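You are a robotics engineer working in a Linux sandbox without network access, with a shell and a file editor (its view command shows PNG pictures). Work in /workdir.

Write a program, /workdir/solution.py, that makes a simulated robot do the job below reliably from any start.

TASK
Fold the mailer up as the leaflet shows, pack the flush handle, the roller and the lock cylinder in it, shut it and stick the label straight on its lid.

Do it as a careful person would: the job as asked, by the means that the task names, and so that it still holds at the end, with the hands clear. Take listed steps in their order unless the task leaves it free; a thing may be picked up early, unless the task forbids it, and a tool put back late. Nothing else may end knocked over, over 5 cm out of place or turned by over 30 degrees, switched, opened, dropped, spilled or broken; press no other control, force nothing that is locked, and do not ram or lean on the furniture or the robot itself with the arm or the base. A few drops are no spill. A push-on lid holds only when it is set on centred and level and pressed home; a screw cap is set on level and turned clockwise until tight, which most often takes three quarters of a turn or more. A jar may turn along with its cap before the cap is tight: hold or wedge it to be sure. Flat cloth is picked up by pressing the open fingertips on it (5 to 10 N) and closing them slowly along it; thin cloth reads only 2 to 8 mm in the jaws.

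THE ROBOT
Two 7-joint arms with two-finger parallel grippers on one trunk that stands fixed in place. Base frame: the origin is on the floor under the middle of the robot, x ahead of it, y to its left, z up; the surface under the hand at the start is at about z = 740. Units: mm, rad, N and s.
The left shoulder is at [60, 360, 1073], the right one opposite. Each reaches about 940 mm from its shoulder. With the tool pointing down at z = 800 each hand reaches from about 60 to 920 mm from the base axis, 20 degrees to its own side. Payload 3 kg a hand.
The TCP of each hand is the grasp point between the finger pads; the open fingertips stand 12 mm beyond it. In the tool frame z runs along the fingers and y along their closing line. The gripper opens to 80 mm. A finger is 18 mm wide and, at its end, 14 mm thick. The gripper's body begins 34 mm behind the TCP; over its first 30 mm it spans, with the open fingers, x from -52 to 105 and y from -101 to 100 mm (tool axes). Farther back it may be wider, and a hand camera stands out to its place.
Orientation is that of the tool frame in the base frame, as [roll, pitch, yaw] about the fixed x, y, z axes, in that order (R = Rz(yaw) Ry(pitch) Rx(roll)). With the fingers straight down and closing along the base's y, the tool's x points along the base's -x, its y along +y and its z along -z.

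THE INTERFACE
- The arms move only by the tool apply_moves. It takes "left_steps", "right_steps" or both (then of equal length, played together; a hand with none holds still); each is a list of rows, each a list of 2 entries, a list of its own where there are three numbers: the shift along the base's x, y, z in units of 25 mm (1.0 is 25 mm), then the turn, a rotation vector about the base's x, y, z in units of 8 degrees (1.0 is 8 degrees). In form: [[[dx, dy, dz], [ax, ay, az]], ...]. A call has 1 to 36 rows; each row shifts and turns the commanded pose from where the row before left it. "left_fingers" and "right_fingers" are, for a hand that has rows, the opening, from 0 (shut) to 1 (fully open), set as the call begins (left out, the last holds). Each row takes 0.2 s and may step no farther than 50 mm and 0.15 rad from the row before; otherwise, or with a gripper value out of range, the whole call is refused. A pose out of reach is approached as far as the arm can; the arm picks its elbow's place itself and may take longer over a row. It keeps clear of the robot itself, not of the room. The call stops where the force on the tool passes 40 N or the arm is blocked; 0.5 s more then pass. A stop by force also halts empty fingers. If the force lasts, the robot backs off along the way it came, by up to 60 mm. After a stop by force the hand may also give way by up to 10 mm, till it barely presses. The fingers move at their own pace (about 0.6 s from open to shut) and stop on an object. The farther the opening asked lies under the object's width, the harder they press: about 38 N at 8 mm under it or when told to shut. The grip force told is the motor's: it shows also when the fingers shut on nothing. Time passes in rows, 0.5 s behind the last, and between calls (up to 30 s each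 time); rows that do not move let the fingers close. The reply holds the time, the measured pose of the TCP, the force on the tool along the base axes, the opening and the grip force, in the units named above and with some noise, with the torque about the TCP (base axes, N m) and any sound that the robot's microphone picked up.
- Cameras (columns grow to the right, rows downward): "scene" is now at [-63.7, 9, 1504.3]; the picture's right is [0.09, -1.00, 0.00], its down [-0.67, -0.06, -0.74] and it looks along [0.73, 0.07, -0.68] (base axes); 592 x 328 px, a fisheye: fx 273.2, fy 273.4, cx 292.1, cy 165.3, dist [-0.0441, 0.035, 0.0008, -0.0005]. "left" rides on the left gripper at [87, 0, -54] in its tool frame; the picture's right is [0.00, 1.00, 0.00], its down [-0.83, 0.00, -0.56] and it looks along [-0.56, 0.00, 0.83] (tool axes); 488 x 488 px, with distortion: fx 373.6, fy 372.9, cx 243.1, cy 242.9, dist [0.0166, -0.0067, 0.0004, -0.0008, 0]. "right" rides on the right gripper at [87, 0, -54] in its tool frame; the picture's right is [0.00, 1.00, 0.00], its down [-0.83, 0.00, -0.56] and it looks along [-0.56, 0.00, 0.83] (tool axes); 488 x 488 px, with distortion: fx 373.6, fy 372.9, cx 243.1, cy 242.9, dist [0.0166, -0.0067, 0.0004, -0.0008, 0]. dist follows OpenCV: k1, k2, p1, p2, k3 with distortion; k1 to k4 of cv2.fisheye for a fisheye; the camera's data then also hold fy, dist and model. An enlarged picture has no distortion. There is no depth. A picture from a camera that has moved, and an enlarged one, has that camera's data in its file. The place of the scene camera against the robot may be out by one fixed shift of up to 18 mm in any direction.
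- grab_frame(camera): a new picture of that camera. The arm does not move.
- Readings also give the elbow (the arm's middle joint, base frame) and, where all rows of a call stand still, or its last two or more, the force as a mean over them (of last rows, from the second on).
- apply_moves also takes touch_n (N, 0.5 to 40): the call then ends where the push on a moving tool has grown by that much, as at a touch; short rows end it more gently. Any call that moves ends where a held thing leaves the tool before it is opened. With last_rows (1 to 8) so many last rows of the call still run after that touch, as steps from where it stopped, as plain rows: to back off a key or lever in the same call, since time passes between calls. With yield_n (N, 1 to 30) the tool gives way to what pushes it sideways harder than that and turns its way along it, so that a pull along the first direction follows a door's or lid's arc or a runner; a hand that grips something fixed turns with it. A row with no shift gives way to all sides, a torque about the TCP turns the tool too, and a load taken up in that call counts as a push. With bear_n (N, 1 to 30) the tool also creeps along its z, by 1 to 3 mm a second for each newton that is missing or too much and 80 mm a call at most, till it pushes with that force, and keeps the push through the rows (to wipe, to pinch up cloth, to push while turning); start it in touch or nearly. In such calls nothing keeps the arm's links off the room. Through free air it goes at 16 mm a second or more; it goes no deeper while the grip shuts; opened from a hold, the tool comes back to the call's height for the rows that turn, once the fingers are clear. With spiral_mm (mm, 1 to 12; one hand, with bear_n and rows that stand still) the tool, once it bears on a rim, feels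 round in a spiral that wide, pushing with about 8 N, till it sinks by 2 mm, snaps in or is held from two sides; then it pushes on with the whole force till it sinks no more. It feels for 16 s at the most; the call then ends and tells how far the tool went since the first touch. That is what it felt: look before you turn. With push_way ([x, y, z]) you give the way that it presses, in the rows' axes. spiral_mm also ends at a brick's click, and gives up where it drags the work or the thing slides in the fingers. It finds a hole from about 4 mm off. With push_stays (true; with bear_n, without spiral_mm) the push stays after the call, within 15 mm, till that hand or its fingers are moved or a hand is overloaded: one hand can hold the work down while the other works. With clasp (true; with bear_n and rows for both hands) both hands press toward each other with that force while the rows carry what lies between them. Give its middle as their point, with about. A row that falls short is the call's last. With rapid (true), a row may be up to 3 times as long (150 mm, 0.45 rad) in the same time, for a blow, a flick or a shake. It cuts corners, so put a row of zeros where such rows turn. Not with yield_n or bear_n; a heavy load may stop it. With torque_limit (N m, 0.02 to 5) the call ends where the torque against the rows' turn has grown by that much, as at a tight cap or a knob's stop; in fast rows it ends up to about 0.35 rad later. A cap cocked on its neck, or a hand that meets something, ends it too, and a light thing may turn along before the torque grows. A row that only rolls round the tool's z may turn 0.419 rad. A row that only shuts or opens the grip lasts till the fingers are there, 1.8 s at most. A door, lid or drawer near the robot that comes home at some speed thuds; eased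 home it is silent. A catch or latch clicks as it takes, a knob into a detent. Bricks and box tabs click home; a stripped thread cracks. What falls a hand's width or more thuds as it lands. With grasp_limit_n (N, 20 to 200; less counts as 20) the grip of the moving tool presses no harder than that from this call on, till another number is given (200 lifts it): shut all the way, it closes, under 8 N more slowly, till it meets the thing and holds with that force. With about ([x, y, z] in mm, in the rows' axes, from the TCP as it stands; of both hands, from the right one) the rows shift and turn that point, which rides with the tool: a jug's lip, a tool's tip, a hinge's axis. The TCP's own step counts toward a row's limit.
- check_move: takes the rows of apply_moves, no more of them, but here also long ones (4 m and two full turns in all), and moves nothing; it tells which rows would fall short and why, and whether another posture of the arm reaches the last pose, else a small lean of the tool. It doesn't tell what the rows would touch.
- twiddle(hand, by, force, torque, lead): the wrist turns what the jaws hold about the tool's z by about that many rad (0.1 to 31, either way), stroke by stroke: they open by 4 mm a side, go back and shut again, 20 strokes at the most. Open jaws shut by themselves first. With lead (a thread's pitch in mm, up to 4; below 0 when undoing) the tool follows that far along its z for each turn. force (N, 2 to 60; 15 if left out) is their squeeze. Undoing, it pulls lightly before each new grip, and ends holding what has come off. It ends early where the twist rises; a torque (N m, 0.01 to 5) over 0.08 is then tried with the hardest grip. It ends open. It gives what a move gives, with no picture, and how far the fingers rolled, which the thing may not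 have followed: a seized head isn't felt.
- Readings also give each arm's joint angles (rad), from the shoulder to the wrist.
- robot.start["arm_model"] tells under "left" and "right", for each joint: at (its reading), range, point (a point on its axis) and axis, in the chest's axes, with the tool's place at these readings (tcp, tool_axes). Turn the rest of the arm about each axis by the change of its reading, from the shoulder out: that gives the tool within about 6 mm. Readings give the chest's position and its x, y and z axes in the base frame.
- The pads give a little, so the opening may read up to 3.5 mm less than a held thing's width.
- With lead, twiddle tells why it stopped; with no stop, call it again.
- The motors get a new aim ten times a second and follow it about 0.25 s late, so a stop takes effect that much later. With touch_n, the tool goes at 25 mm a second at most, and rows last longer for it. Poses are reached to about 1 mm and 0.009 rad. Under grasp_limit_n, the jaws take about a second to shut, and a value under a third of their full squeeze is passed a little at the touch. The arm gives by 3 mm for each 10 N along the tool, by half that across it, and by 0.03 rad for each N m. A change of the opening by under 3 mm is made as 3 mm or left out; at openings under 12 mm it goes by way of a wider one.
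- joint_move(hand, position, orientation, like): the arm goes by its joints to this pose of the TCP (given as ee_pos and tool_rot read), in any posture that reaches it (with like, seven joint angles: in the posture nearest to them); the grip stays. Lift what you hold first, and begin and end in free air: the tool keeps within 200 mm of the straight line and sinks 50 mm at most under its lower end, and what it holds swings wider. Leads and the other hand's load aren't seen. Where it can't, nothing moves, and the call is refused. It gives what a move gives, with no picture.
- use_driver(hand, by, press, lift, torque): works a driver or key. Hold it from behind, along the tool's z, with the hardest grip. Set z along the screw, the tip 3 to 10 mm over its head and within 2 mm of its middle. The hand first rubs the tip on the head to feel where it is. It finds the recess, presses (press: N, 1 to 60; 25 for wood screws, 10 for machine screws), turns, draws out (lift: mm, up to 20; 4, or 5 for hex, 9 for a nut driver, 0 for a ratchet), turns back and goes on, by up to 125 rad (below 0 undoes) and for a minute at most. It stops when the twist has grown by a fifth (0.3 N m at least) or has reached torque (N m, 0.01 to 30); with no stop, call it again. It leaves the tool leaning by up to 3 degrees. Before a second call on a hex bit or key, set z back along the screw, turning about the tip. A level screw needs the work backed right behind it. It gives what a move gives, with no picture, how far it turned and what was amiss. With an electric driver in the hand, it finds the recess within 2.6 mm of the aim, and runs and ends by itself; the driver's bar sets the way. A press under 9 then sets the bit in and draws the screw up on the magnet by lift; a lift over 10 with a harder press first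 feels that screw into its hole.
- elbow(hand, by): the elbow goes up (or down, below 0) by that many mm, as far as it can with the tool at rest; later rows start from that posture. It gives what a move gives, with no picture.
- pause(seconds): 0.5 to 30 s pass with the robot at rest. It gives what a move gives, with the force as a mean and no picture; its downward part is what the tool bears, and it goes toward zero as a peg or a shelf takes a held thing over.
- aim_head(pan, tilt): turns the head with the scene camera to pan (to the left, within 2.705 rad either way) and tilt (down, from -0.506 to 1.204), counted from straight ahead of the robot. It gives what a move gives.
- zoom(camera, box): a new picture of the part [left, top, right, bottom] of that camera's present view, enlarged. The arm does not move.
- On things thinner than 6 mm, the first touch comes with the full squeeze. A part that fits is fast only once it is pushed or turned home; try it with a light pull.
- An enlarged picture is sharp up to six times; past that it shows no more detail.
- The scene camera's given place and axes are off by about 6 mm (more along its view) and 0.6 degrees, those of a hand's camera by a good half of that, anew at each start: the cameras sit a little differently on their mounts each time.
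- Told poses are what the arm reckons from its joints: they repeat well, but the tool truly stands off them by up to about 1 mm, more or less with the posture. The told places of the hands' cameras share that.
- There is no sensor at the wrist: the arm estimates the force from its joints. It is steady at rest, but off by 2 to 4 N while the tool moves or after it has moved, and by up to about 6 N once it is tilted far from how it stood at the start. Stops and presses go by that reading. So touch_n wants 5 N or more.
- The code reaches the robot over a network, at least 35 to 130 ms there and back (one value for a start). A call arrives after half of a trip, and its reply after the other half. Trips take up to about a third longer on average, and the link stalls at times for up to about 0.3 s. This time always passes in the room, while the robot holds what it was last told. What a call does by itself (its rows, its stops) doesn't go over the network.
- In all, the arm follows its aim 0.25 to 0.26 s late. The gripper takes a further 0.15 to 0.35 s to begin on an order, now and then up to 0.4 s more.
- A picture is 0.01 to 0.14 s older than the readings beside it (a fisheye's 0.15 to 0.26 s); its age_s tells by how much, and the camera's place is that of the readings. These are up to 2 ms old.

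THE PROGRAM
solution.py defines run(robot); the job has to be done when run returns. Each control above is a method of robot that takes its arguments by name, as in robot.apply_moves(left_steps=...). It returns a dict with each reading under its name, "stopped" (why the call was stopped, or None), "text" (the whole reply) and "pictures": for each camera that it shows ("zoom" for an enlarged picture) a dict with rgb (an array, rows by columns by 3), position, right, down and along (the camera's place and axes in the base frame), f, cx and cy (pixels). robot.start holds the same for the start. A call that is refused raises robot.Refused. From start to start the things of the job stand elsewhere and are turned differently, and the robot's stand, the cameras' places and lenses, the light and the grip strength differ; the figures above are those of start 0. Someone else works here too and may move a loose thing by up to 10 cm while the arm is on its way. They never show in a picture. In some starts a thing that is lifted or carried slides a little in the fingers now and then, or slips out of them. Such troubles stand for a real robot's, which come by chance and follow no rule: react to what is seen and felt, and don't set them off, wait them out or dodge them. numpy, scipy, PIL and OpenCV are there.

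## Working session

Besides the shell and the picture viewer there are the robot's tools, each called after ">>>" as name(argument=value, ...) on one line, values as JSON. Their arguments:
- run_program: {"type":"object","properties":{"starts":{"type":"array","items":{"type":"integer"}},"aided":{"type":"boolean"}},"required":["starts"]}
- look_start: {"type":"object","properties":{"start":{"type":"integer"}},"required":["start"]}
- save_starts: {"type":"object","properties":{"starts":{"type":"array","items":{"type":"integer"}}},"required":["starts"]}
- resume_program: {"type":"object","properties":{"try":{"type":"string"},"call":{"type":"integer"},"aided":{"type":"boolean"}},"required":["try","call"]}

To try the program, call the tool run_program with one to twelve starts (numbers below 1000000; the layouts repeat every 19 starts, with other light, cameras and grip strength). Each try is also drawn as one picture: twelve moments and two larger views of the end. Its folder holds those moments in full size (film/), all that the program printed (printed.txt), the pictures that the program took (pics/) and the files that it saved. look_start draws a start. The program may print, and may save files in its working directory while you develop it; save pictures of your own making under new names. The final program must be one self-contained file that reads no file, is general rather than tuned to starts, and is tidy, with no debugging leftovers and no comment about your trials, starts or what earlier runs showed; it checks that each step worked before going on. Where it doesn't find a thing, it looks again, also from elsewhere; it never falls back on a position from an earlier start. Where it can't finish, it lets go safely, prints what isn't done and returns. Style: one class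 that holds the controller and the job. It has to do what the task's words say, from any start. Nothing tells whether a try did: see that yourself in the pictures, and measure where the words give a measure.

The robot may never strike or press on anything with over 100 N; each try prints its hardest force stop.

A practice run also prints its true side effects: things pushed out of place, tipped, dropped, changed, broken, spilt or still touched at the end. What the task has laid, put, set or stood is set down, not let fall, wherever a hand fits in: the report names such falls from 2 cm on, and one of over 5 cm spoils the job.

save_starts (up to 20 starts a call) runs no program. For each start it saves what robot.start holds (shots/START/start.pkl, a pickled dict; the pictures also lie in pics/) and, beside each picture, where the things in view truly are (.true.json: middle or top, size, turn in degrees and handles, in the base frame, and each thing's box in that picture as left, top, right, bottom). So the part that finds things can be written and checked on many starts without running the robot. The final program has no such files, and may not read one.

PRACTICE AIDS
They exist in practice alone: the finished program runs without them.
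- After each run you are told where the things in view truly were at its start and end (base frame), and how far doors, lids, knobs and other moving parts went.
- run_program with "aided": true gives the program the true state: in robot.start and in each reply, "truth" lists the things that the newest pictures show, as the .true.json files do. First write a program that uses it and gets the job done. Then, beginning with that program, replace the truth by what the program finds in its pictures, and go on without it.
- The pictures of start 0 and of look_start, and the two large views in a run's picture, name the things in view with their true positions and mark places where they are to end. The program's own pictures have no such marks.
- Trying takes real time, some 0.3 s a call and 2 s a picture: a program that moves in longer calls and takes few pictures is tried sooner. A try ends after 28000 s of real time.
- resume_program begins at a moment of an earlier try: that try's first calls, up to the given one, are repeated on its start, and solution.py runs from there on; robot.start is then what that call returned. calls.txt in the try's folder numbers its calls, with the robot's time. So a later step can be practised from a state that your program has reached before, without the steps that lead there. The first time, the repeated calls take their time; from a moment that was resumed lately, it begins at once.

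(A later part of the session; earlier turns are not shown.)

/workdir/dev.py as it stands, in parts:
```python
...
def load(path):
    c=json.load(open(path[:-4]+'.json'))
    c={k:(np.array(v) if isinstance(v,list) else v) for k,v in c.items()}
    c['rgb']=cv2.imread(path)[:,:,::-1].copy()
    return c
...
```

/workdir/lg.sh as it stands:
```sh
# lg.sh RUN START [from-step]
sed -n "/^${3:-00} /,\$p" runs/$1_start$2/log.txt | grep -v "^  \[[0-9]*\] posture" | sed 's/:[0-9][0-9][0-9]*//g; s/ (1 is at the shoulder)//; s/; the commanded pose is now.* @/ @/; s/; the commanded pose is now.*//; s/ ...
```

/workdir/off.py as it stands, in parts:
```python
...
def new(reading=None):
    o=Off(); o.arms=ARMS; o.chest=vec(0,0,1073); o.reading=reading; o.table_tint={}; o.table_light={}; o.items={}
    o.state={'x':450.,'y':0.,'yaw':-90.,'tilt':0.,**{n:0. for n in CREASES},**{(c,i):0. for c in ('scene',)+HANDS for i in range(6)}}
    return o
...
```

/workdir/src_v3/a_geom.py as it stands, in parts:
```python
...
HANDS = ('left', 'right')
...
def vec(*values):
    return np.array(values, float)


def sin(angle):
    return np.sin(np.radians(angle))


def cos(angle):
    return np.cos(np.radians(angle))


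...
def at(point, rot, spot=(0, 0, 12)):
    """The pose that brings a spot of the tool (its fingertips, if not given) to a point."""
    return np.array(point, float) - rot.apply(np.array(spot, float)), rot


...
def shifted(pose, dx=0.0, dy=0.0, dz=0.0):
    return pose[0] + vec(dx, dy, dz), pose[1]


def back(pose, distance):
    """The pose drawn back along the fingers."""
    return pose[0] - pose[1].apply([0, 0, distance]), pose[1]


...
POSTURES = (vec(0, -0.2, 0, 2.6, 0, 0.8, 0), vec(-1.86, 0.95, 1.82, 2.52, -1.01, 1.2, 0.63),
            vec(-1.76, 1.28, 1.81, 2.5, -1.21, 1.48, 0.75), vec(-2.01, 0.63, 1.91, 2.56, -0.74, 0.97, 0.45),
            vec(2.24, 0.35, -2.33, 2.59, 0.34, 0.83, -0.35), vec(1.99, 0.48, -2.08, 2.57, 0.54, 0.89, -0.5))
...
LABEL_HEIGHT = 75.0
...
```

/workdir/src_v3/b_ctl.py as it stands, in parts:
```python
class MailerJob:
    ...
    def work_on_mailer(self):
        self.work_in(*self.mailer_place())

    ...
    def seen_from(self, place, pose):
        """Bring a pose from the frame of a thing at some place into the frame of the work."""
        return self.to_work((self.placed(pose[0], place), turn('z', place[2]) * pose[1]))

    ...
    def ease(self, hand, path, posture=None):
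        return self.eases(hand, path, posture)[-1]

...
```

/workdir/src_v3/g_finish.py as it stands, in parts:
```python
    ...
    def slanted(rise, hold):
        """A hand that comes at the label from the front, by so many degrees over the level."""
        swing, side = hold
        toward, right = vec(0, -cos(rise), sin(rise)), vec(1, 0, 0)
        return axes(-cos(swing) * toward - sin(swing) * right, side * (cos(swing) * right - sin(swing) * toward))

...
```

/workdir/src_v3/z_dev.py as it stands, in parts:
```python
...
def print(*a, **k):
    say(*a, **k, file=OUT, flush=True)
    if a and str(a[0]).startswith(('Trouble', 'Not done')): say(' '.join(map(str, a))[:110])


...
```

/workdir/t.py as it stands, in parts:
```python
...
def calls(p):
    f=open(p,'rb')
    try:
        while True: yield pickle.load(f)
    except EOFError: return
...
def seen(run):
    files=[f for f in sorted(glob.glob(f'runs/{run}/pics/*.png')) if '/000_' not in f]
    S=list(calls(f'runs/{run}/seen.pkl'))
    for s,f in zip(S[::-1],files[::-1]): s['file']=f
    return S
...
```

```bash
cd /workdir; cat b4.py; cat > c1.py <<'E'
import sys
from t import *
run=sys.argv[1]
for s in seen(run):
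    if 'locate' in s['where']: print(s['view']['n'], s['file'].split('/')[-1], s['view']['camera'], s['where'][:80])
E
python3 c1.py 091_start29 | head; W=200 sh lg.sh 091 19 00 | head -40; W=200 sh lg.sh 091 28 17 | head -20;  W=200 sh lg.sh 091 32 01 | head -20
```

```text
from t import *
ims=[]
for a in sys.argv[1:]:
    run,f,name=a.split(':'); name=[n for n in ITEMS if n.startswith(name)][0]
    S=[s for s in seen(run) if s['file'].split('/')[-1]>=f and s['view']['camera']=='left'][0]
    o,v=restore(S); t=S['truth'][name]; L,W,H=ITEMS[name]
    im=v['rgb'][:,:,::-1].copy()
    box=corners((-L/2,-W/2,0),(L/2,W/2,H))
    P=project(o.corrected(v),o.placed(box,(*t['centre'][:2],t['yaw'])))[0]
    for p in P: cv2.circle(im,(int(p[0]),int(p[1])),2,(255,0,0),-1)
    q=o.find_item(v,name,np.linalg.norm(MAP-t['centre'][:2],axis=-1)<130)
    if q is not None:
        for p in project(o.corrected(v),o.placed(box,q))[0]: cv2.circle(im,(int(p[0]),int(p[1])),2,(0,0,255),-1)
    m=cv2.cvtColor(np.uint8(255*o.looks_like(v,name)),cv2.COLOR_GRAY2BGR); m[v['hidden'],0]=128
    c=P.mean(0).astype(int).clip(170,318)
    ims.append(np.vstack([x[c[1]-170:c[1]+170,c[0]-170:c[0]+170] for x in (im,m)]))
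cv2.imwrite('v/a.png',np.hstack(ims))
28 031_left.png left picture:2038 < locate:1240 < locate:2071 < pick:1263
30 034_left.png left picture:2038 < locate:1240 < locate:2071 < pick:1266
39 045_left.png left picture:2038 < locate:1240 < locate:2071 < set_aside:1303
44 052_left.png left picture:2038 < locate:1240 < locate:2071 < pick:1263
49 058_left.png left picture:2038 < locate:1240 < locate:2071 < pick:1263
54 064_left.png left picture:2038 < locate:1240 < locate:2071 < pick:1263
59 070_left.png left picture:2038 < locate:1240 < locate:2071 < pick:1263
64 076_left.png left picture:2038 < locate:1240 < locate:2071 < pick:1263
69 082_left.png left picture:2038 < locate:1240 < locate:2071 < pick:1263
81 094_left.png left picture:2038 < locate:1240 < locate:2071 < pick:1263
00 finding the blank @0 t=0 cpu=1
  [20] look 0.95 moved[ 1.2  0.2 -0.4] err[-1.2  0.1  0.4]  
01 making room @20 t=28 cpu=2
  [21] label 75.0 [ 360.4 -404.4  263.5] ([359.0, -407.0, 815.0], -96.0, 0, 'rel 16') mine 15.1
  edge 224.0 start [ 424.8  -70.9 -111.6] stage [388.  40. -90.] work [428. -20. -90.] 8
  [25] aside flush handle [550.1 186.2  -3.4] [544. 280. 150.] 0
  [39] aside lock cylinder [401.7 247.4  94. ] [684. 280.  60.] 0
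  [55] aside roller [310.1 230.7  57.5] [584. 325. 150.] 35
  [70] locate roller [307.7 236.8  49.9] changed 9 err [6.7 0.8] -0
  [80] locate roller [306.6 231.1  43.9] changed 6 err [6.6 0.1] -0
  [82] locate roller [306.9 229.9  44.6] changed 1 err [ 6.9 -1.1] 1
  [90] locate roller [308.  231.1  35.5] changed 9 err [ 6.  -1.9] -0
  [100] locate roller [304.5 225.2  27.8] changed 8 err [ 6.5 -1.8] -0
  [102] locate roller [304.5 224.3  27.6] changed 1 err [ 6.5 -2.7] -0
  [110] locate roller [301.3 218.6  22.1] changed 6 err [ 6.3 -3.4] 0
  [117] raised at pick < set_aside < clear_way < make_room
Trouble in making room: the roller could not be taken
  [120] look 0.96 moved[ 1.2 -0.1 -0.4] err[-1.2  0.   0.4]  
  [121] label 75.0 [ 360.4 -404.4  263.6] ([359.0, -407.0, 815.0], -96.0, 0, 'rel 16') mine 15.2
  edge 224.0 start [ 424.8  -71.  -111.6] stage [388.  40. -90.] work [428. -20. -90.] 8
  [125] aside roller [296.1 212.8  17.4] [584. 310. 150.] 35
  [128] locate roller [297.1 213.6  16.5] changed 1 err [ 6.1 -3.4] -1
  [130] locate roller [296.7 212.6  17.1] changed 1 err [ 5.7 -4.4] 0
  [138] locate roller [292.8 209.7  10.1] changed 7 err [ 4.8 -4.3] 0
  [148] locate roller [294.3 213.2   2.3] changed 7 err [ 4.3 -5.8] 0
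  [150] locate roller [293.4 212.5   2.4] changed 1 err [ 3.4 -6.5] 0
  [158] locate roller [295.3 212.1  -6.1] changed 8 err [ 3.3 -5.9] -0
  [160] locate roller [295.2 211.5  -6. ] changed 1 err [ 3.2 -6.5] -0
  [169] locate roller [586.  310.2 142.1] changed 8 err [ 1.  -7.8] 0
  [171] look 0.96 moved[ 1.2 -0.  -0.4] err[-1.1 -0.   0.4]  
  cages 8 [(7, {'left': ((-1, -1), 180), 'right': ((1, 1), 270)}), (6, {'left': ((-1, -1), 0), 'right': ((1, 1), 270)})]
  [172] suit left 0.62 True [422. 119. 812.] suit < <genexpr> < slide_blank < make_room
  [176] suit left 0.62 True [422. 119. 812.] slide_blank
  [185] ! left hand out of reach, approached as far as the arm can: row 3 (row 3: joint 4 at its end; short by 9.0 mm and 0.0 rad) slide_blank < make_room
  [185] raised at slide_blank < make_room
Trouble in making room: a hand fell short of its way
  [187] ! right hand out of reach, approached as far as the arm can: row 6 (row 6: joint 7 at its end; short by 6.0 mm and 0.035 rad) park < get_clear
  [187] ease right -0.00 [-1.2  1.6  1.5  2.5 -1.6  1.5 -3.6] park < get_clear
  [192] look 0.94 moved[-31.9 111.   20.6] err[-0.5 -0.6 -0.2]  
  [194] label 75.0 [ 360.4 -404.4  263.6] ([359.0, -407.0, 815.0], -96.0, 0, 'rel -5') mine -5.1
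17 packing the roller @446 t=962 cpu=25
  [446] aside roller [289.  162.   31.4] [288. 160.  30.] 35
  [459] locate roller [283.9 163.3  35.9] changed 5 err [-2.1  4.3] -0
  [469] locate roller [278.4 161.9  44.7] changed 9 err [-3.6  3.9] -0
  [481] locate roller [271.7 159.9  50.7] changed 6 err [-3.3  2.9] -0
  [491] locate roller [265.7 158.3  56. ] changed 5 err [-4.3  3.3] 0
  [501] locate roller [259.9 155.4  61.8] changed 6 err [-4.1  2.4] -0
  [508] raised at pick < set_aside < pack
Trouble in packing the roller: the roller could not be taken
  [512] look 0.83 moved[-0.7 -0.4  0.6] err[ 0.7  0.4 -0.6]  Rtop=79(+10) Rinner=100(-10)
  [512] aside roller [259.3 154.9  62.1] [268. 145.   0.] 35
  [515] locate roller [255.1 150.6  65.8] changed 6 err [-5.9 -3.4] -0
  [527] locate roller [254.1 151.1  62.7] changed 4 err [-5.9 -3.9] -0
  [529] locate roller [253.9 151.4  62.7] changed 0 err [-6.1 -3.6] -0
  [551] locate roller [250.4 152.9  56.1] changed 3 err [-6.6 -3.1] 0
  [559] suit left 0.69 True [215. 100. 839.] pick < set_aside
  [571] locate roller [250.  159.7  48.5] changed 6 err [-4.   3.7] -0
  [578] raised at pick < set_aside < pack
Trouble in packing the roller: the roller could not be taken
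  [582] look 0.84 moved[-0.7 -0.4  0.6] err[ 0.6  0.5 -0.6]  Rtop=79(+10) Rinner=100(-10)
01 making room @20 t=27 cpu=2
  [21] label 75.0 [ 405.6 -413.7  266.7] ([405.0, -416.0, 815.0], -93.0, 0, 'rel 33') mine 33.2
  edge 276.0 start [ 434.5   31.4 -126.5] stage [440.  30. -90.] work [440. -20. -90.] 9
  [25] aside lock cylinder [428.7 260.9 101. ] [556. 295. 150.] 0
  [40] aside roller [338.8 270.4  30.1] [636. 280.  60.] 35
  [73] locate roller [337.5 273.6  42. ] changed 5 err [-2.5  1.6] -0
  [83] locate roller [336.7 274.6  45.3] changed 4 err [-2.3  0.6] -1
  [95] locate roller [335.9 275.7  49.7] changed 4 err [-3.1  0.7] -0
  [102] raised at pick < set_aside < clear_way < make_room
Trouble in making room: the roller could not be taken
  [105] look 0.89 moved[-0.5  0.6  0.5] err[ 0.4 -0.6 -0.5]  
  [106] label 75.0 [ 683.7 -106.9   79.5] ([405.0, -416.0, 815.0], -93.0, 0, 'rel 33') mine -153.9
  edge 276.0 start [ 434.4   31.4 -126.5] stage [440.  30. -90.] work [440. -20. -90.] 9
  [111] look 0.88 moved[-0.4  0.6  0.5] err[ 0.5 -0.6 -0.5]  
  cages 9 [(8, {'left': ((-1, -1), 0), 'right': ((1, 1), 90)}), (6, {'left': ((-1, -1), 0), 'right': ((1, 1), 90)})]
  [127] look 0.93 moved[ 4.  1. -1.] err[-0.  -0.7 -0. ]  
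  [128] look 0.93 moved[0.  0.7 0. ] err[ 0.3 -0.5 -0. ]  
02 creasing the right inner wall @128 t=157 cpu=14
  [146] look 0.92 moved[ 0.7 -3.5  0. ] err[ 0.2 -0.6  0.1]  Rinner=92(+7)
03 creasing the left inner wall @146 t=199 cpu=15
```

```bash
cd /workdir; python3 b4.py 091_start29:052:roller 091_start19:080:roller 091_start28:300:roller 091_start32:050:roller; cat > c2.py <<'E'
import sys
from t import *
run=sys.argv[1]; a,b=int(sys.argv[2]),int(sys.argv[3])
for n,name,k,r,w in calls(f'runs/{run}/calls.pkl'):
    if a<=n<=b:
        print(n,name,len(k.get('left_steps',[])),{x:round(k[x]*80) for x in k if 'fingers' in x},'|',' | '.join('%s %s o%.1f F%s'%(h[0],np.round(r[h+'_ee_pos']),r[h+'_opening'],np.round(r[h+'_force'])) for h in (sys.argv[4:] or ['left'])),(r['stopped'] or '')[:50],w[:50])
E
python3 c2.py 091_start19 56 84
```

```text
56 apply_moves 10 {} | l [481. 401. 980.] o75.8 F[ 1.  1. -1.]  park:562 < suit:544 < suit:2022 < travel:553
57 joint_move 0 {} | l [480. 400. 980.] o75.8 F[ 1.  0. -2.]  park_in:444 < park_in:2018 < suit:545 < suit:2022
59 apply_moves 14 {'left_fingers': 39} | l [345. 284. 838.] o38.8 F[1. 0. 0.]  travel:554 < pick:1262 < set_aside:1298 < clear_wa
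61 apply_moves 2 {} | l [325. 259. 789.] o38.8 F[ 1.  1. -0.]  pick:1265 < set_aside:1298 < clear_way:1213 < make
63 apply_moves 2 {} | l [319. 249. 773.] o38.8 F[-0.  0.  0.]  pick:1269 < set_aside:1298 < clear_way:1213 < make
64 apply_moves 3 {} | l [313. 239. 756.] o38.8 F[2. 1. 0.]  pick:1270 < set_aside:1298 < clear_way:1213 < make
65 apply_moves 4 {'left_fingers': 0} | l [313. 239. 757.] o27.8 F[2. 0. 2.]  pick:1271 < set_aside:1298 < clear_way:1213 < make
66 apply_moves 3 {'left_fingers': 39} | l [313. 239. 757.] o38.8 F[ 1.  1. -0.]  let_go:570 < pick:1275 < set_aside:1298 < clear_wa
67 apply_moves 3 {} | l [331. 269. 805.] o38.8 F[ 0. -1. -2.]  let_go:571 < pick:1275 < set_aside:1298 < clear_wa
69 apply_moves 7 {'left_fingers': 39} | l [343. 288. 838.] o38.8 F[ 1. -0.  1.]  travel:554 < pick:1262 < set_aside:1298 < clear_wa
71 apply_moves 2 {} | l [327. 259. 790.] o38.8 F[ 2.  1. -0.]  pick:1265 < set_aside:1298 < clear_way:1213 < make
73 apply_moves 2 {} | l [319. 249. 773.] o38.8 F[3. 1. 0.]  pick:1269 < set_aside:1298 < clear_way:1213 < make
74 apply_moves 3 {} | l [312. 241. 756.] o38.8 F[ 2. -0. -0.]  pick:1270 < set_aside:1298 < clear_way:1213 < make
75 apply_moves 4 {'left_fingers': 0} | l [312. 241. 756.] o29.5 F[ 2. -0.  0.]  pick:1271 < set_aside:1298 < clear_way:1213 < make
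76 apply_moves 3 {'left_fingers': 39} | l [312. 241. 756.] o39.5 F[ 2. -0.  0.]  let_go:570 < pick:1275 < set_aside:1298 < clear_wa
77 apply_moves 3 {} | l [334. 267. 807.] o39.5 F[ 2. -1. -2.]  let_go:571 < pick:1275 < set_aside:1298 < clear_wa
79 apply_moves 7 {'left_fingers': 39} | l [349. 284. 839.] o39.5 F[0. 0. 1.]  travel:554 < pick:1262 < set_aside:1298 < clear_wa
81 apply_moves 2 {} | l [328. 251. 789.] o39.5 F[2. 1. 0.]  pick:1265 < set_aside:1298 < clear_way:1213 < make
83 apply_moves 2 {} | l [320. 243. 773.] o39.5 F[2. 0. 0.]  pick:1269 < set_aside:1298 < clear_way:1213 < make
84 apply_moves 3 {} | l [311. 235. 756.] o39.5 F[ 3.  0. -0.]  pick:1270 < set_aside:1298 < clear_way:1213 < make
```

View /workdir/v/a.png

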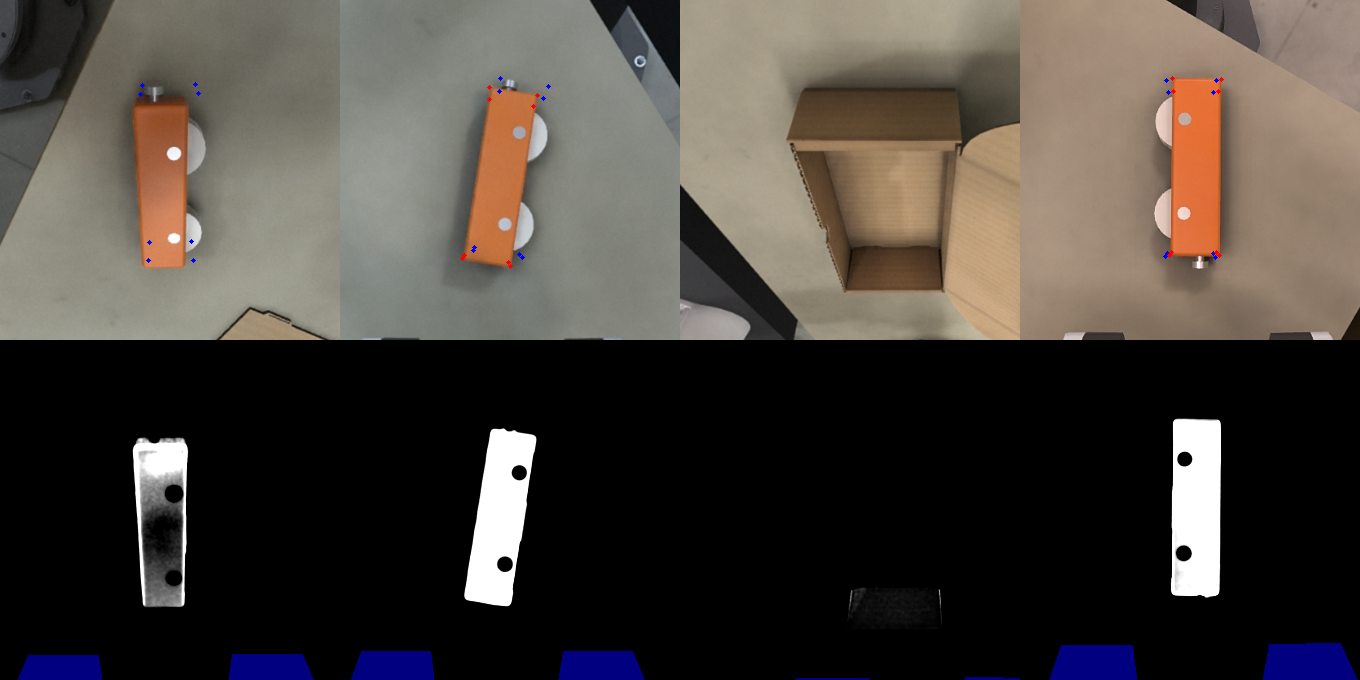

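```bash
cd /workdir; W=200 sh lg.sh 091 28 01 | head -32; W=200 sh lg.sh 091 28 17 | sed -n 20,45p; cat b9.py
```

```text
01 making room @20 t=28 cpu=2
  [21] label 75.0 [ 399.8 -529.2  242.8] ([399.0, -534.0, 815.0], -117.0, 0, 'rel -40') mine -40.1
  edge 228.0 start [ 395.4 -149.4  -77.1] stage [ 422. -130. -100.] work [422. -50. -90.] 8
  [25] aside flush handle [588.7  88.5  37.8] [688. 130. 120.] 0
  [28] locate flush handle [590.4  92.7  38.5] changed 5 err [2.4 3.7] 0
  [39] aside roller [357.5 121.7  19.7] [288. 160.  30.] 0
  [42] suit left 0.54 True [358. 122. 857.] pick < set_aside
  [55] aside lock cylinder [463.2 159.3  69.5] [748. 160. 120.] 0
  [73] look 0.95 moved[-0.4 -1.6  0.1] err[-0.   1.3 -0.2]  
  cages 8 [(7, {'left': ((-1, -1), 270), 'right': ((1, 1), 0)}), (6, {'left': ((-1, -1), 270), 'right': ((1, 1), 0)})]
  [89] look 0.94 moved[-5. -0. -1.] err[ 0.3  1.5 -0.2]  
  [90] look 0.94 moved[-0.3 -1.5  0.2] err[ 0.5  1.4 -0.2]  
02 creasing the right inner wall @90 t=139 cpu=11
  [92] suit right 0.35 True [ 367. -385.  765.] raise_flap
  [98] ease right 0.36 [-0.   0.2  0.   3.  -0.   0.   0.2] raise_flap
  [101] ease right 0.35 [ 0.1  0.1  0.   2.9 -0.   0.1  0.3] raise_flap
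  [104] ease right 0.36 [ 0.1  0.1  0.   2.9 -0.   0.1  0.3] raise_flap
  [105] ease right 0.39 [ 0.1 -0.2  0.   3.   0.   0.3  0.2] raise_flap
  [109] look 0.91 moved[-0.5 -5.4  0.2] err[0.4 0.7 0.1]  Rinner=1(-4)
Trouble in creasing the right inner wall: not folded far enough: right inner
  [111] look 0.94 moved[-0.4 -0.7 -0.1] err[0.7 0.8 0.1]  Rinner=1(-4)
  [112] suit right 0.35 True [ 368. -390.  765.] raise_flap
  [118] ease right 0.36 [ 0.   0.2  0.   3.   0.2  0.  -0. ] raise_flap
  [121] ease right 0.34 [ 0.2  0.1 -0.1  2.9  0.1  0.1  0.2] raise_flap
  [124] ease right 0.35 [ 0.2  0.1 -0.1  2.9  0.1  0.1  0.2] raise_flap
  [125] ease right 0.41 [ 0.2 -0.2 -0.2  3.  -0.1  0.3  0.3] raise_flap
  [129] look 0.92 moved[ 0.3 -5.8  0.9] err[ 0.1  1.7 -0.6]  Rtop=9(-3) Rinner=92(+4)
03 creasing the left inner wall @129 t=231 cpu=12
  [131] suit right 0.53 True [ 388. -309.  826.] raise_flap
  [148] look 0.92 moved[-0.1  1.3  0.6] err[ 0.4  1.2 -0.5]  Rinner=83(+8)
04 creasing the front wall @148 t=276 cpu=13
  [150] suit left 0.30 True [510.  27. 810.] rock_forward
  [582] look 0.84 moved[-0.7 -0.4  0.6] err[ 0.6  0.5 -0.6]  Rtop=79(+10) Rinner=100(-10)
  [582] aside roller [250.1 160.   49.6] [288. 160.  30.] 35
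  [585] locate roller [245.3 157.6  56.5] changed 7 err [-3.7  2.6] -0
  [595] suit left 0.68 True [279. 212. 839.] pick < set_aside
  [597] locate roller [239.8 155.1  61.6] changed 5 err [-3.2  3.1] -0
  [607] suit left 0.54 True [208.  98. 839.] pick < set_aside
  [609] locate roller [229.4 144.3  65. ] changed 13 err [-5.6 -3.7] -0
  [617] suit left 0.52 True [203.  86. 839.] pick < set_aside
  [629] suit left 0.52 True [199.  88. 839.] pick < set_aside
  [631] locate roller [231.1 154.2  59.1] changed 10 err [-0.9  5.2] 0
  [633] locate roller [226.2 146.8  59.2] changed 9 err [-5.8 -2.2] 0
  [639] suit left 0.48 True [193.  92. 839.] pick < set_aside
  [641] locate roller [232.1 157.5  55. ] changed 12 err [1.1 7.5] -0
  [652] locate roller [290.6 171.5  30.7] changed 12 err [ 6.6 -0.5] 1
  [655] suit left 0.07 True [291. 172. 857.] pick < pack
  [657] locate roller [292.6 172.8  30.6] changed 2 err [8.6 0.8] 1
  [659] locate roller [291.3 172.6  30.8] changed 1 err [7.3 0.6] 1
  [664] ease left 0.18 [ 2.   1.1 -1.2  2.5  1.5  1.  -0.5] carry < pack
  [666] ease left 0.14 [ 2.   1.2 -1.2  2.   1.3  1.1  0.1] carry < pack
  [667] ease left 0.06 [ 2.   1.2 -1.1  1.9  1.4  1.1  0.1] set_down < pack
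  [668] ease left 0.04 [ 2.   1.2 -1.1  1.9  1.3  1.1  0.1] pack
  [670] ease left 0.31 [ 2.2  1.1 -1.3  2.1  1.2  1.2  0.2] pack
  [675] in_tray roller True (array([55.3,  4.8, 11. ]), 0, 88)
  [677] look 0.84 moved[-0.6 -0.5  0.6] err[ 0.8 -0.5 -0.6]  Rtop=79(+10) Rinner=100(-10)
18 packing the lock cylinder @677 t=1320 cpu=44
  [697] in_tray lock cylinder True (array([-19.1, -31.4,  10. ]), 8, 0)
from t import *
import pickle
K=int(sys.argv[1]); st=pickle.load(open(f'shots/{K}/start.pkl','rb')); o=new(st); o.arms=st['arm_model']
d=pickle.load(open(sys.argv[2],'rb')); o.__dict__.update(d); o.hold=None
way,work=o.plan_places(); print(way[0],way[-1],work)
for p in way[::3]: print(p,'room %.0f'%o.least(o.room,o.placed(BLANK_POINTS,p)))
for corner in itertools.product((-1,1),repeat=2):
    print(corner,[[round(o.hand_room(o.to_base(o.cage_pose(p,corner,r)))) for p in way[:7:2]] for r in (0,90,180,270)])
for x in (398,418,438,458,478):
  print(x,[[round(min(o.least(o.room,o.placed(BLANK_POINTS,(x,y,yaw))),o.least(o.head_room,o.placed(SQUEEZE_LANES,(x,y,yaw))))) for y in (-90,-60,-30,0,30)] for yaw in (-120,-110,-100,-90)])
```

```bash
cd /workdir; python3 c2.py 091_start23 388 393 right left | cut -c1-200; python3 c2.py 091_start24 386 394 right left | cut -c1-200; python3 c2.py 091_start31 546 550 right | cut -c1-200; python3 - <<'E'
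from t import *
for n,name,k,r,w in calls('runs/091_start23/calls.pkl'):
    if n==393: print(r['text']); print(np.round(k['right_steps'],2).tolist()[:5])
for n,name,k,r,w in calls('runs/091_start31/calls.pkl'):
    if n in (547,548): print(r['text']); print(np.round(k['right_steps'],2).tolist()[:5])
E
```

```text
389 apply_moves 4 {} | r [ 480. -428.  980.] o23.9 F[-1.  1.  2.] | l [392.  21. 792.] o29.9 F[ 0. -1.  2.]  pinch:1369 < hold_front:1507 < hold_tray:1660 < fo
390 apply_moves 3 {'left_fingers': 0} | r [ 480. -428.  980.] o23.9 F[-1.  1.  2.] | l [392.  21. 792.] o2.8 F[ 1. -1.  2.]  pinch:1370 < hold_front:1507 < hold_tray:1660 < fo
392 apply_moves 12 {'right_fingers': 0} | r [ 524. -260.  862.] o0.0 F[ 0. -1.  3.] | l [392.  21. 792.] o2.8 F[-1.  0.  0.]  travel:554 < fold_wing:1688
393 apply_moves 5 {} | r [ 534. -245.  846.] o9.9 F[-1. -1.  2.] | l [392.  21. 792.] o2.8 F[ 0. -1.  1.] stopped in row 3 (right hand): the force on the to fold_wing:1689
386 apply_moves 16 {'left_fingers': 30} | r [ 481. -404.  981.] o23.8 F[-0.  1.  2.] | l [395.  44. 853.] o30.1 F[-1. -1.  2.]  travel:554 < approach:1059 < pinch:1368 < hold_fro
388 apply_moves 4 {} | r [ 481. -404.  981.] o23.8 F[0. 2. 2.] | l [394.  45. 792.] o30.1 F[-1. -0.  0.]  pinch:1369 < hold_front:1507 < hold_tray:1660 < fo
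389 apply_moves 3 {'left_fingers': 0} | r [ 481. -404.  981.] o23.8 F[0. 2. 2.] | l [394.  45. 792.] o2.7 F[-0.  0.  0.]  pinch:1370 < hold_front:1507 < hold_tray:1660 < fo
390 joint_move 0 {} | r [ 480. -403.  980.] o23.8 F[2. 1. 1.] | l [394.  45. 792.] o2.7 F[-0. -1.  2.]  park_in:444 < park_in:2018 < suit:545 < suit:2022
392 apply_moves 12 {'right_fingers': 0} | r [ 537. -232.  862.] o0.0 F[-1.  1.  2.] | l [394.  45. 792.] o2.7 F[ 1. -2.  1.]  travel:554 < fold_wing:1688
393 apply_moves 5 {} | r [ 555. -164.  827.] o0.0 F[-0.  0.  0.] | l [394.  45. 792.] o2.7 F[ 1. -2.  1.]  fold_wing:1689
394 apply_moves 36 {} | r [528. -67. 865.] o0.0 F[-0.  0.  2.] | l [394.  46. 792.] o2.7 F[1. 1. 1.]  fold_wing:1690
546 apply_moves 15 {'right_fingers': 46} | r [ 370. -410.  872.] o45.6 F[ 3. -0.  2.]  travel:554 < peel_label:1822 < put_label_on:1852
547 apply_moves 7 {} | r [ 396. -388.  833.] o45.6 F[ 0. -0.  2.]  peel_label:1823 < put_label_on:1852
548 apply_moves 5 {'right_fingers': 0} | r [ 393. -388.  834.] o3.6 F[ 3. -1. 10.] stopped in row 1 (right hand): the force on the to peel_label:1824 < put_label_on:1852
549 apply_moves 3 {'right_fingers': 28} | r [ 392. -388.  832.] o28.0 F[ 2. -1.  1.]  get_clear:1918
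550 apply_moves 16 {} | r [ 479. -400.  978.] o28.0 F[ 1. -0.  0.]  park:562 < get_clear:1923
time: 845.2
left_ee_pos: [392.1, 21.3, 791.9]
left_tool_rot: [-3.136, 0.002, 1.492]
left_force: [0.2, -1.3, 0.9]
left_torque: [0.11, 0.26, -0.16]
left_opening: 2.8
left_finger_force: 21.0
left_joint angles: [0.497, 0.38, 0.251, 2.457, -0.272, 0.33, -0.66]
left_elbow: [218.0, 251.1, 1337.1]
right_ee_pos: [533.8, -244.9, 846.5]
right_tool_rot: [2.489, 0.629, -2.993]
right_force: [-0.9, -1.4, 1.6]
right_torque: [0.16, -0.13, 0.17]
right_opening: 9.9
right_finger_force: 0.0
right_joint angles: [0.536, 0.272, -0.431, 2.496, 1.845, 0.798, -1.895]
right_elbow: [213.2, -309.1, 1357.2]
left joints allow a turn about the tool's z of: [3.491, -3.665]
right joints allow a turn about the tool's z of: [3.84, -1.745]
chest position: [0.0, -0.1, 1073.0]
chest axes: [[1.0, 0.0, 0.0], [0.0, 1.0, 0.0001], [0.0, -0.0001, 1.0]]
head pan, tilt: [-0.099, 0.949]
stops so far: 1, the hardest at 40 N
stopped in row 3 (right hand): the force on the tool passed its limit at 40 N (the readings are from after the stop); the commanded pose is now the measured one
[[[0.25, 0.45, -0.44], [0.0, 0.02, -0.01]], [[0.25, 0.45, -0.44], [0.0, 0.02, -0.01]], [[0.25, 0.45, -0.44], [0.0, 0.02, -0.01]], [[0.05, 0.69, -0.03], [0.0, -0.0, 0.0]], [[0.05, 0.69, -0.03], [0.0, 0.0, 0.0]]]
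time: 1120.5
left_ee_pos: [479.4, 417.5, 980.0]
left_tool_rot: [3.14, 0.002, -3.137]
left_force: [0.4, -0.2, -0.4]
left_torque: [0.05, 0.22, -0.23]
left_opening: 79.8
left_finger_force: 0.0
left_joint angles: [-1.958, 0.833, 1.866, 2.524, -0.899, 1.131, 0.532]
left_elbow: [50.8, 590.9, 1304.0]
right_ee_pos: [395.7, -388.2, 832.9]
right_tool_rot: [2.541, -0.363, 1.81]
right_force: [0.2, -0.4, 2.3]
right_torque: [0.18, 0.3, 0.01]
right_opening: 45.6
right_finger_force: 0.1
right_joint angles: [0.262, -0.014, -0.442, 2.875, 1.899, 0.548, -0.559]
right_elbow: [136.9, -376.0, 1389.9]
left joints allow a turn about the tool's z of: [4.363, -1.92]
right joints allow a turn about the tool's z of: [2.618, -2.967]
chest position: [0.2, -0.1, 1073.1]
chest axes: [[1.0, 0.0, 0.0], [0.0, 1.0, 0.0], [0.0, 0.0, 1.0]]
head pan, tilt: [-0.098, 0.949]
stops so far: 6, the hardest at 51 N
[[[0.17, 0.14, -0.25], [0.01, 0.0, 0.01]], [[0.17, 0.14, -0.25], [0.01, 0.0, 0.01]], [[0.17, 0.14, -0.25], [0.01, 0.0, 0.01]], [[0.17, 0.14, -0.25], [0.01, 0.0, 0.01]], [[0.17, 0.14, -0.25], [0.01, 0.0, 0.01]]]
time: 1121.7
left_ee_pos: [479.4, 417.6, 979.9]
left_tool_rot: [3.14, 0.002, -3.137]
left_force: [0.8, -0.1, -0.6]
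left_mean force: [0.33, -0.16, -0.48]
left_torque: [0.08, 0.17, -0.29]
left_opening: 79.8
left_finger_force: 0.0
left_joint angles: [-1.958, 0.833, 1.866, 2.525, -0.899, 1.131, 0.532]
left_elbow: [50.8, 590.9, 1304.0]
right_ee_pos: [392.6, -388.3, 834.2]
right_tool_rot: [2.539, -0.365, 1.813]
right_force: [2.6, -1.0, 9.9]
right_mean force: [-3.21, -0.22, 2.19]
right_torque: [0.16, 0.1, 0.05]
right_opening: 3.6
right_finger_force: 35.1
right_joint angles: [0.257, -0.026, -0.443, 2.885, 1.89, 0.548, -0.56]
right_elbow: [132.9, -377.0, 1390.9]
left joints allow a turn about the tool's z of: [4.363, -1.92]
right joints allow a turn about the tool's z of: [2.618, -2.967]
chest position: [0.2, 0.0, 1073.1]
chest axes: [[1.0, 0.0, -0.0001], [0.0, 1.0, -0.0001], [0.0001, 0.0001, 1.0]]
head pan, tilt: [-0.098, 0.949]
stops so far: 7, the hardest at 51 N
stopped in row 1 (right hand): the force on the tool passed its limit at 40 N (the readings are from after the stop); the commanded pose is now the measured one
[[[0.0, 0.0, 0.0], [0.0, 0.0, 0.0]], [[0.0, 0.0, 0.0], [0.0, 0.0, 0.0]], [[0.0, 0.0, 0.0], [0.0, 0.0, 0.0]], [[0.0, 0.0, 0.0], [0.0, 0.0, 0.0]], [[0.0, 0.0, 0.0], [0.0, 0.0, 0.0]]]
```

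```bash
cd /workdir; python3 c2.py 091_start26 547 566 right | cut -c1-200; python3 - <<'E'
import json
T=json.load(open('/workdir/shots/12/pics/000_scene.true.json'))
T=T if isinstance(T,list) else T.get('things',T)
for t in T:
    if 'label' in t['name']: print(t)
E
```

```text
547 joint_move 0 {} | r [ 480. -400.  980.] o23.8 F[-0.  1. -1.]  park_in:444 < park_in:2018 < suit:545 < suit:2022
550 apply_moves 19 {'right_fingers': 46} | r [ 522. -304.  859.] o45.8 F[2. 0. 0.]  travel:554 < peel_label:1822 < put_label_on:1852
551 apply_moves 7 {} | r [ 563. -310.  829.] o45.8 F[-1. -0. -1.]  peel_label:1823 < put_label_on:1852
552 apply_moves 5 {'right_fingers': 0} | r [ 563. -310.  833.] o0.3 F[-2. -2. 13.]  peel_label:1824 < put_label_on:1852
553 apply_moves 19 {} | r [ 595. -315.  920.] o0.3 F[-0. -1. -3.]  peel_label:1826 < put_label_on:1852
556 apply_moves 15 {} | r [492.  85. 920.] o0.3 F[-2. -0.  0.]  travel:554 < lay_label:1831 < lay_label:2086 < put
557 apply_moves 9 {} | r [481.  82. 885.] o0.3 F[ 0. -1.  2.]  lay_label:1832 < lay_label:2086 < put_label_on:185
558 apply_moves 4 {} | r [477.  82. 872.] o0.3 F[0. 0. 1.]  lay_label:1835 < lay_label:2086 < put_label_on:185
559 apply_moves 5 {} | r [471.  81. 855.] o0.3 F[-0. -1.  1.]  lay_label:1835 < lay_label:2086 < put_label_on:185
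560 apply_moves 5 {} | r [466.  80. 840.] o0.3 F[ 0. -0.  1.]  lay_label:1835 < lay_label:2086 < put_label_on:185
561 apply_moves 4 {} | r [462.  79. 828.] o0.3 F[ 1. -1.  2.]  lay_label:1835 < lay_label:2086 < put_label_on:185
562 apply_moves 4 {'right_fingers': 16} | r [468.  80. 832.] o16.4 F[-1. -0. -1.]  lay_label:1836 < lay_label:2086 < put_label_on:185
563 apply_moves 5 {} | r [455.  78. 833.] o16.4 F[ 2.  0. -1.]  lay_label:1837 < lay_label:2086 < put_label_on:185
564 apply_moves 6 {} | r [430.  74. 833.] o16.4 F[ 1.  0. -1.]  lay_label:1838 < lay_label:2086 < put_label_on:185
565 apply_moves 2 {} | r [430.  74. 882.] o16.4 F[-1.  0. -2.]  lay_label:1839 < lay_label:2086 < put_label_on:185
566 apply_moves 18 {} | r [ 479. -400.  980.] o16.4 F[-1. -1. -1.]  park:562 < label_on_lid:1845 < put_label_on:1855
{'name': 'label', 'centre': [429.0, -385.0, 815.0], 'size': [76.0, 90.0, 0.0], 'yaw': -90.0, 'tilt': 0, 'foot_top_z': [814.0, 816.0], 'box': [404, 154, 429, 178]}
```

View /workdir/runs/091_start26/film.png

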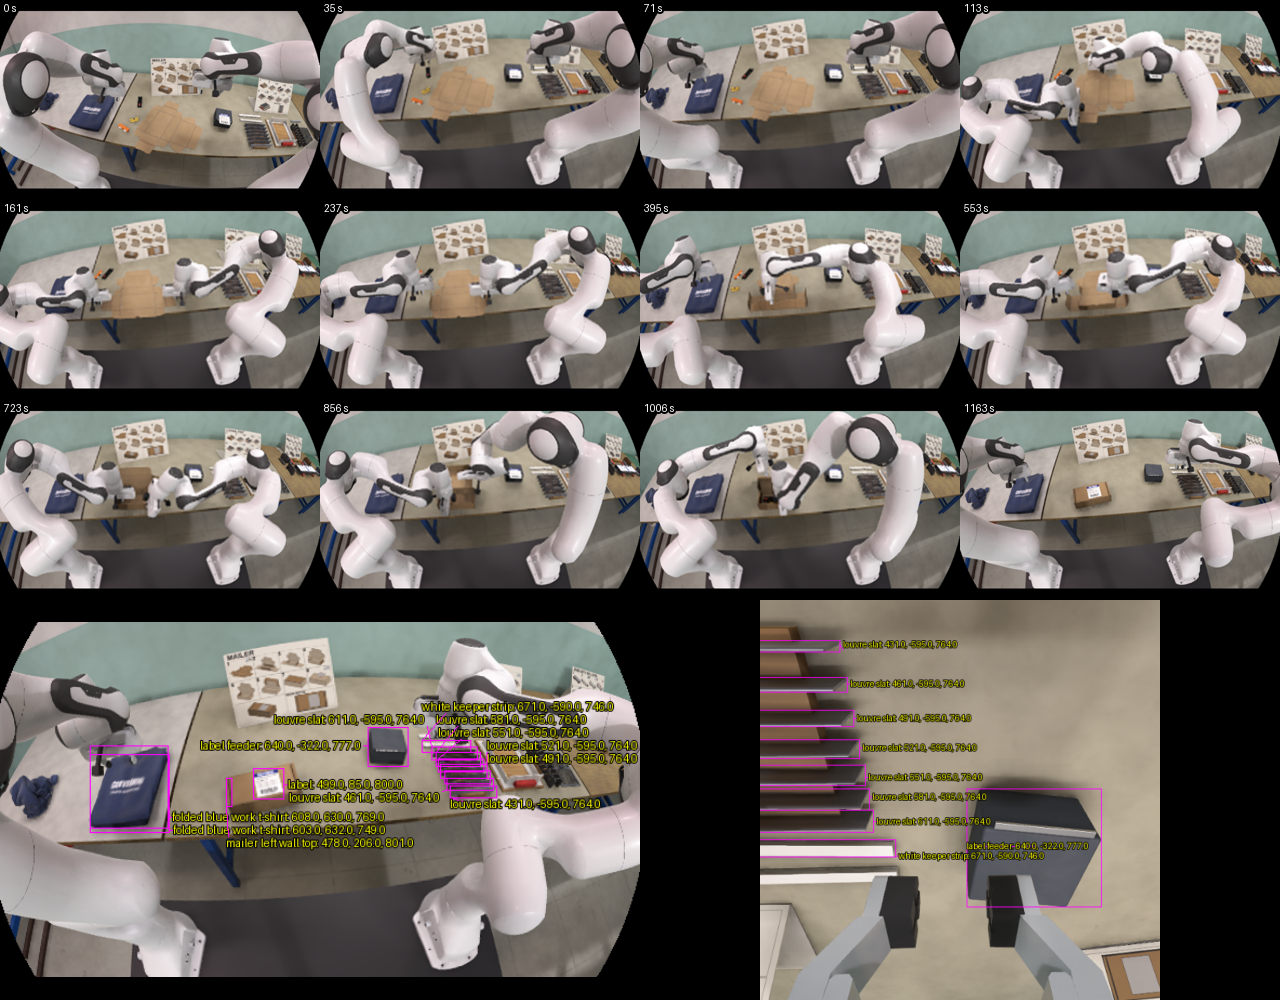

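```bash
cd /workdir; grep -h -E "NOT unmoved|slipped|has been moved|left the tool.*(carry|pack|label|aside)" runs/091_start*/log.txt | cut -c1-150 | head; grep -h "locate" runs/091_start*/log.txt | awk '{for(i=1;i<=NF;i++) if($i=="changed" && $(i+1)>13 && $(i+1)!="inf") print}' | head; cat off.py | head -30; cat > c3.py <<'E'
from t import *
import json
for K in range(19):
    st=pickle.load(open(f'shots/{K}/start.pkl','rb')); o=new(st); o.arms=st['arm_model']
    lab=None
    for f in glob.glob(f'shots/{K}/pics/*.true.json'):
        T=json.load(open(f)); T=T if isinstance(T,list) else T.get('things',T)
        for t in T:
            if t['name']=='label': lab=vec(*t['centre'][:2],t['yaw'])
    if lab is None: print(K,'none'); continue
    o.state.update(x=450,y=-20,yaw=-90,back=90,lid=90,tuck=90); o.work_on_mailer(); o.label=lab
    def path(rise,hold):
        grip = at((0, -22.5 - 11 * cos(rise), LABEL_HEIGHT + 11 * sin(rise)), o.slanted(rise, hold))
        peel = [shifted(grip, 0, dy, dz) for dy, dz in ((1, 12), (6, 30), (18, 55), (32, 90))]
        return [o.seen_from(o.label, pose) for pose in (back(grip, 50), grip, *peel)]
    out=[]
    for hand in HANDS[::-1]:
        for rise in (38,48,58,70):
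            best=max((max(o.ease(hand,path(rise,(sw,sd)),p) for p in POSTURES),sw,sd) for sw in (0,25,45,-25,-45) for sd in (1,-1))
            out.append('%5.2f(%3d,%2d)'%best)
        out.append('|')
    print('%2d'%K,lab,*out,flush=True)
E
python3 c3.py
```

```text
  [514] locate lock cylinder [576.  288.4 149.5] changed 17 err [-1.  -1.6] -0
# offline harness
import json,pickle,glob,time,sys
exec(open('/workdir/src/a_geom.py').read())
np.set_printoptions(precision=2,suppress=True,linewidth=200)
exec(''.join(open(f).read() for f in sorted(glob.glob('/workdir/src/[b-g]_*.py'))))
ARMS=pickle.load(open('/workdir/shots/8/start.pkl','rb'))['arm_model']
class Off(MailerJob):
    def __init__(s): s.work_in(0,0,-90)
from dev import load
def measured(s,h): return np.array(s.reading[h+'_ee_pos']), Rotation.from_euler('xyz',s.reading[h+'_tool_rot'])
Off.measured=measured
def new(reading=None):
    o=Off(); o.arms=ARMS; o.chest=vec(0,0,1073); o.reading=reading; o.table_tint={}; o.table_light={}; o.items={}
    o.state={'x':450.,'y':0.,'yaw':-90.,'tilt':0.,**{n:0. for n in CREASES},**{(c,i):0. for c in ('scene',)+HANDS for i in range(6)}}
    return o
def shot(k):
    st=pickle.load(open(f'/workdir/shots/{k}/start.pkl','rb')); o=new(st)
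    T={}
    for c in ('left','right','scene'): T.update({t['name']:t for t in json.load(open(f'/workdir/shots/{k}/pics/000_{c}.true.json'))['things']})
    return o,T
def overlay(o,v):
    im=v['rgb'][:,:,::-1].copy(); cam=o.corrected(v); F=panel_frames(o.state)
    im[v['hidden']]=(im[v['hidden']]*0.6).astype(np.uint8)
    for n in PANELS:
        p,d=project(cam,panel_points(F,n,PANELS[n][3]))
        if d.min()>10: cv2.polylines(im,[np.round(p*16).astype(np.int32)],True,(255,80,0),1,cv2.LINE_AA,4)
    return imTraceback (most recent call last):
  File "/workdir/c3.py", line 19, in <module>
    best=max((max(o.ease(hand,path(rise,(sw,sd)),p) for p in POSTURES),sw,sd) for sw in (0,25,45,-25,-45) for sd in (1,-1))
  File "/workdir/c3.py", line 19, in <genexpr>
    best=max((max(o.ease(hand,path(rise,(sw,sd)),p) for p in POSTURES),sw,sd) for sw in (0,25,45,-25,-45) for sd in (1,-1))
              ~~~^^^^^^^^^^^^^^^^^^^^^^^^^^^^^^^^^^^^^^^^^^^^^^^^^^^^^
  File "/workdir/c3.py", line 19, in <genexpr>
    best=max((max(o.ease(hand,path(rise,(sw,sd)),p) for p in POSTURES),sw,sd) for sw in (0,25,45,-25,-45) for sd in (1,-1))
                  ~~~~~~^^^^^^^^^^^^^^^^^^^^^^^^^^^
  File "<string>", line 116, in ease
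  File "<string>", line 106, in eases
  File "<string>", line 49, in now
AttributeError: 'Off' object has no attribute 'aim'
```

```bash
cd /workdir; sed -i "s/o.label=lab$/o.label=lab; o.hold=None; o.aim={h:o.measured(h) for h in HANDS}/" c3.py; time python3 c3.py
```

```text
 0 [ 359. -407.  -96.] -0.04( 45,-1)  0.11( 45,-1)  0.36( 45,-1)  0.74( 45,-1) |  0.77(-25,-1)  1.00(-45,-1)  0.92(-45,-1)  0.92(-25,-1) |
 1 [ 480. -371.  -82.]  1.00( 45,-1)  1.00( 45,-1)  1.00( 45, 1)  1.00( 45, 1) |  1.00(-45,-1)  1.00(-45,-1)  1.00(-45,-1)  1.00(-25,-1) |
 2 [ 644. -455.  -88.]  1.00( 45,-1)  1.00( 45, 1)  1.00( 45, 1)  1.00( 45, 1) | -3.50(-45, 1) -0.81(-45,-1) -7.64(-45,-1) -1.86(-45,-1) |
 3 [ 354. -407.  -86.]  0.43( 45,-1)  0.74( 45,-1)  0.91( 45,-1)  1.00( 45,-1) |  0.61(-45,-1)  0.82(-45,-1)  1.00(-45,-1)  1.00(-45,-1) |
 4 [ 499. -428.  -59.]  1.00( 45,-1)  1.00( 45, 1)  1.00( 45, 1)  1.00( 45, 1) | -0.04(-45,-1)  0.30(-45,-1)  0.42(-45,-1)  0.52(-45,-1) |
 5 [ 473. -422.  -61.]  1.00( 45,-1)  1.00( 45,-1)  1.00( 45, 1)  1.00( 45, 1) |  0.39(-45,-1)  0.47(-45,-1)  0.56(-45,-1)  0.67(-45,-1) |
 6 [ 478. -473. -118.]  1.00(-45, 1)  1.00(-45, 1)  1.00( 45,-1)  1.00( 45,-1) |  0.41(-45, 1)  0.40(-45, 1)  0.16(-45, 1)  0.49(-25,-1) |
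 7 [ 602. -318.  -97.]  1.00(  0, 1)  1.00( 45,-1)  1.00( 45, 1)  1.00( 45, 1) |  1.00(-25,-1)  1.00(-25,-1)  1.00(-25,-1)  0.89(-25,-1) |
 8 [ 609. -498.  -80.]  1.00( 45,-1)  1.00( 45, 1)  1.00( 45, 1)  1.00( 45, 1) | -11.37(-45, 1) -11.24(-25, 1) -5.16(-45, 1) -11.30(-45,-1) |
 9 [ 399. -534. -117.]  0.43( 25, 1)  0.75( 45,-1)  1.00( 45,-1)  1.00( 45,-1) |  0.07(-45, 1)  0.05(-45,-1) -0.24(-45,-1) -0.54(-45,-1) |
10 [ 656. -441.  -95.]  1.00( 45,-1)  1.00( 45, 1)  1.00( 45, 1)  1.00( 45, 1) | -1.86(-25,-1) -1.21(-45,-1)  0.16(-25,-1)  0.15(-25,-1) |
11 [ 414. -530.  -71.]  1.00( 45,-1)  1.00( 45,-1)  1.00( 45,-1)  1.00( 45, 1) | -64.58(-45,-1) -3.54(-45,-1) -2.69(-45,-1)  0.04(-45,-1) |
12 [ 429. -385.  -90.]  1.00( 45,-1)  1.00( 45,-1)  1.00( 45,-1)  1.00( 45,-1) |  0.96(-45,-1)  1.00(-45,-1)  1.00(-25,-1)  1.00(-25,-1) |
13 [ 405. -416.  -93.]  0.94( 45,-1)  1.00( 45,-1)  1.00( 45,-1)  1.00( 45,-1) |  0.90(-45,-1)  0.98(-45,-1)  0.86(-45,-1)  0.83(-25,-1) |
14 [ 406. -482.  -69.]  1.00( 45,-1)  1.00( 45,-1)  1.00( 45,-1)  1.00( 45, 1) | -2.26(-45,-1)  0.16(-45,-1)  0.20(-45,-1)  0.29(-45,-1) |
15 [ 575. -399. -109.]  1.00(-25, 1)  1.00( 25, 1)  1.00( 45,-1)  1.00( 45, 1) |  0.73(-45, 1)  0.74(-45, 1)  0.62(-45, 1)  0.21(-45, 1) |
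16 [ 405. -501.  -73.]  1.00( 45,-1)  1.00( 45,-1)  1.00( 45,-1)  1.00( 45, 1) | -0.35(-45,-1)  0.03(-45,-1)  0.03(-45,-1)  0.02(-45,-1) |
17 [ 481. -429.  -72.]  1.00( 45,-1)  1.00( 45,-1)  1.00( 45, 1)  1.00( 45, 1) |  0.58(-45,-1)  0.64(-45,-1)  0.69(-45,-1)  0.73(-45,-1) |
18 [ 619. -436.  -55.]  1.00( 45, 1)  1.00( 45, 1)  1.00( 45, 1)  1.00( 45, 1) | -1.80(-45,-1) -2.58(-45,-1)  0.04(-45,-1)  0.02(-45,-1) |
real	2m55.255s
user	2m55.306s
sys	0m0.064s
```

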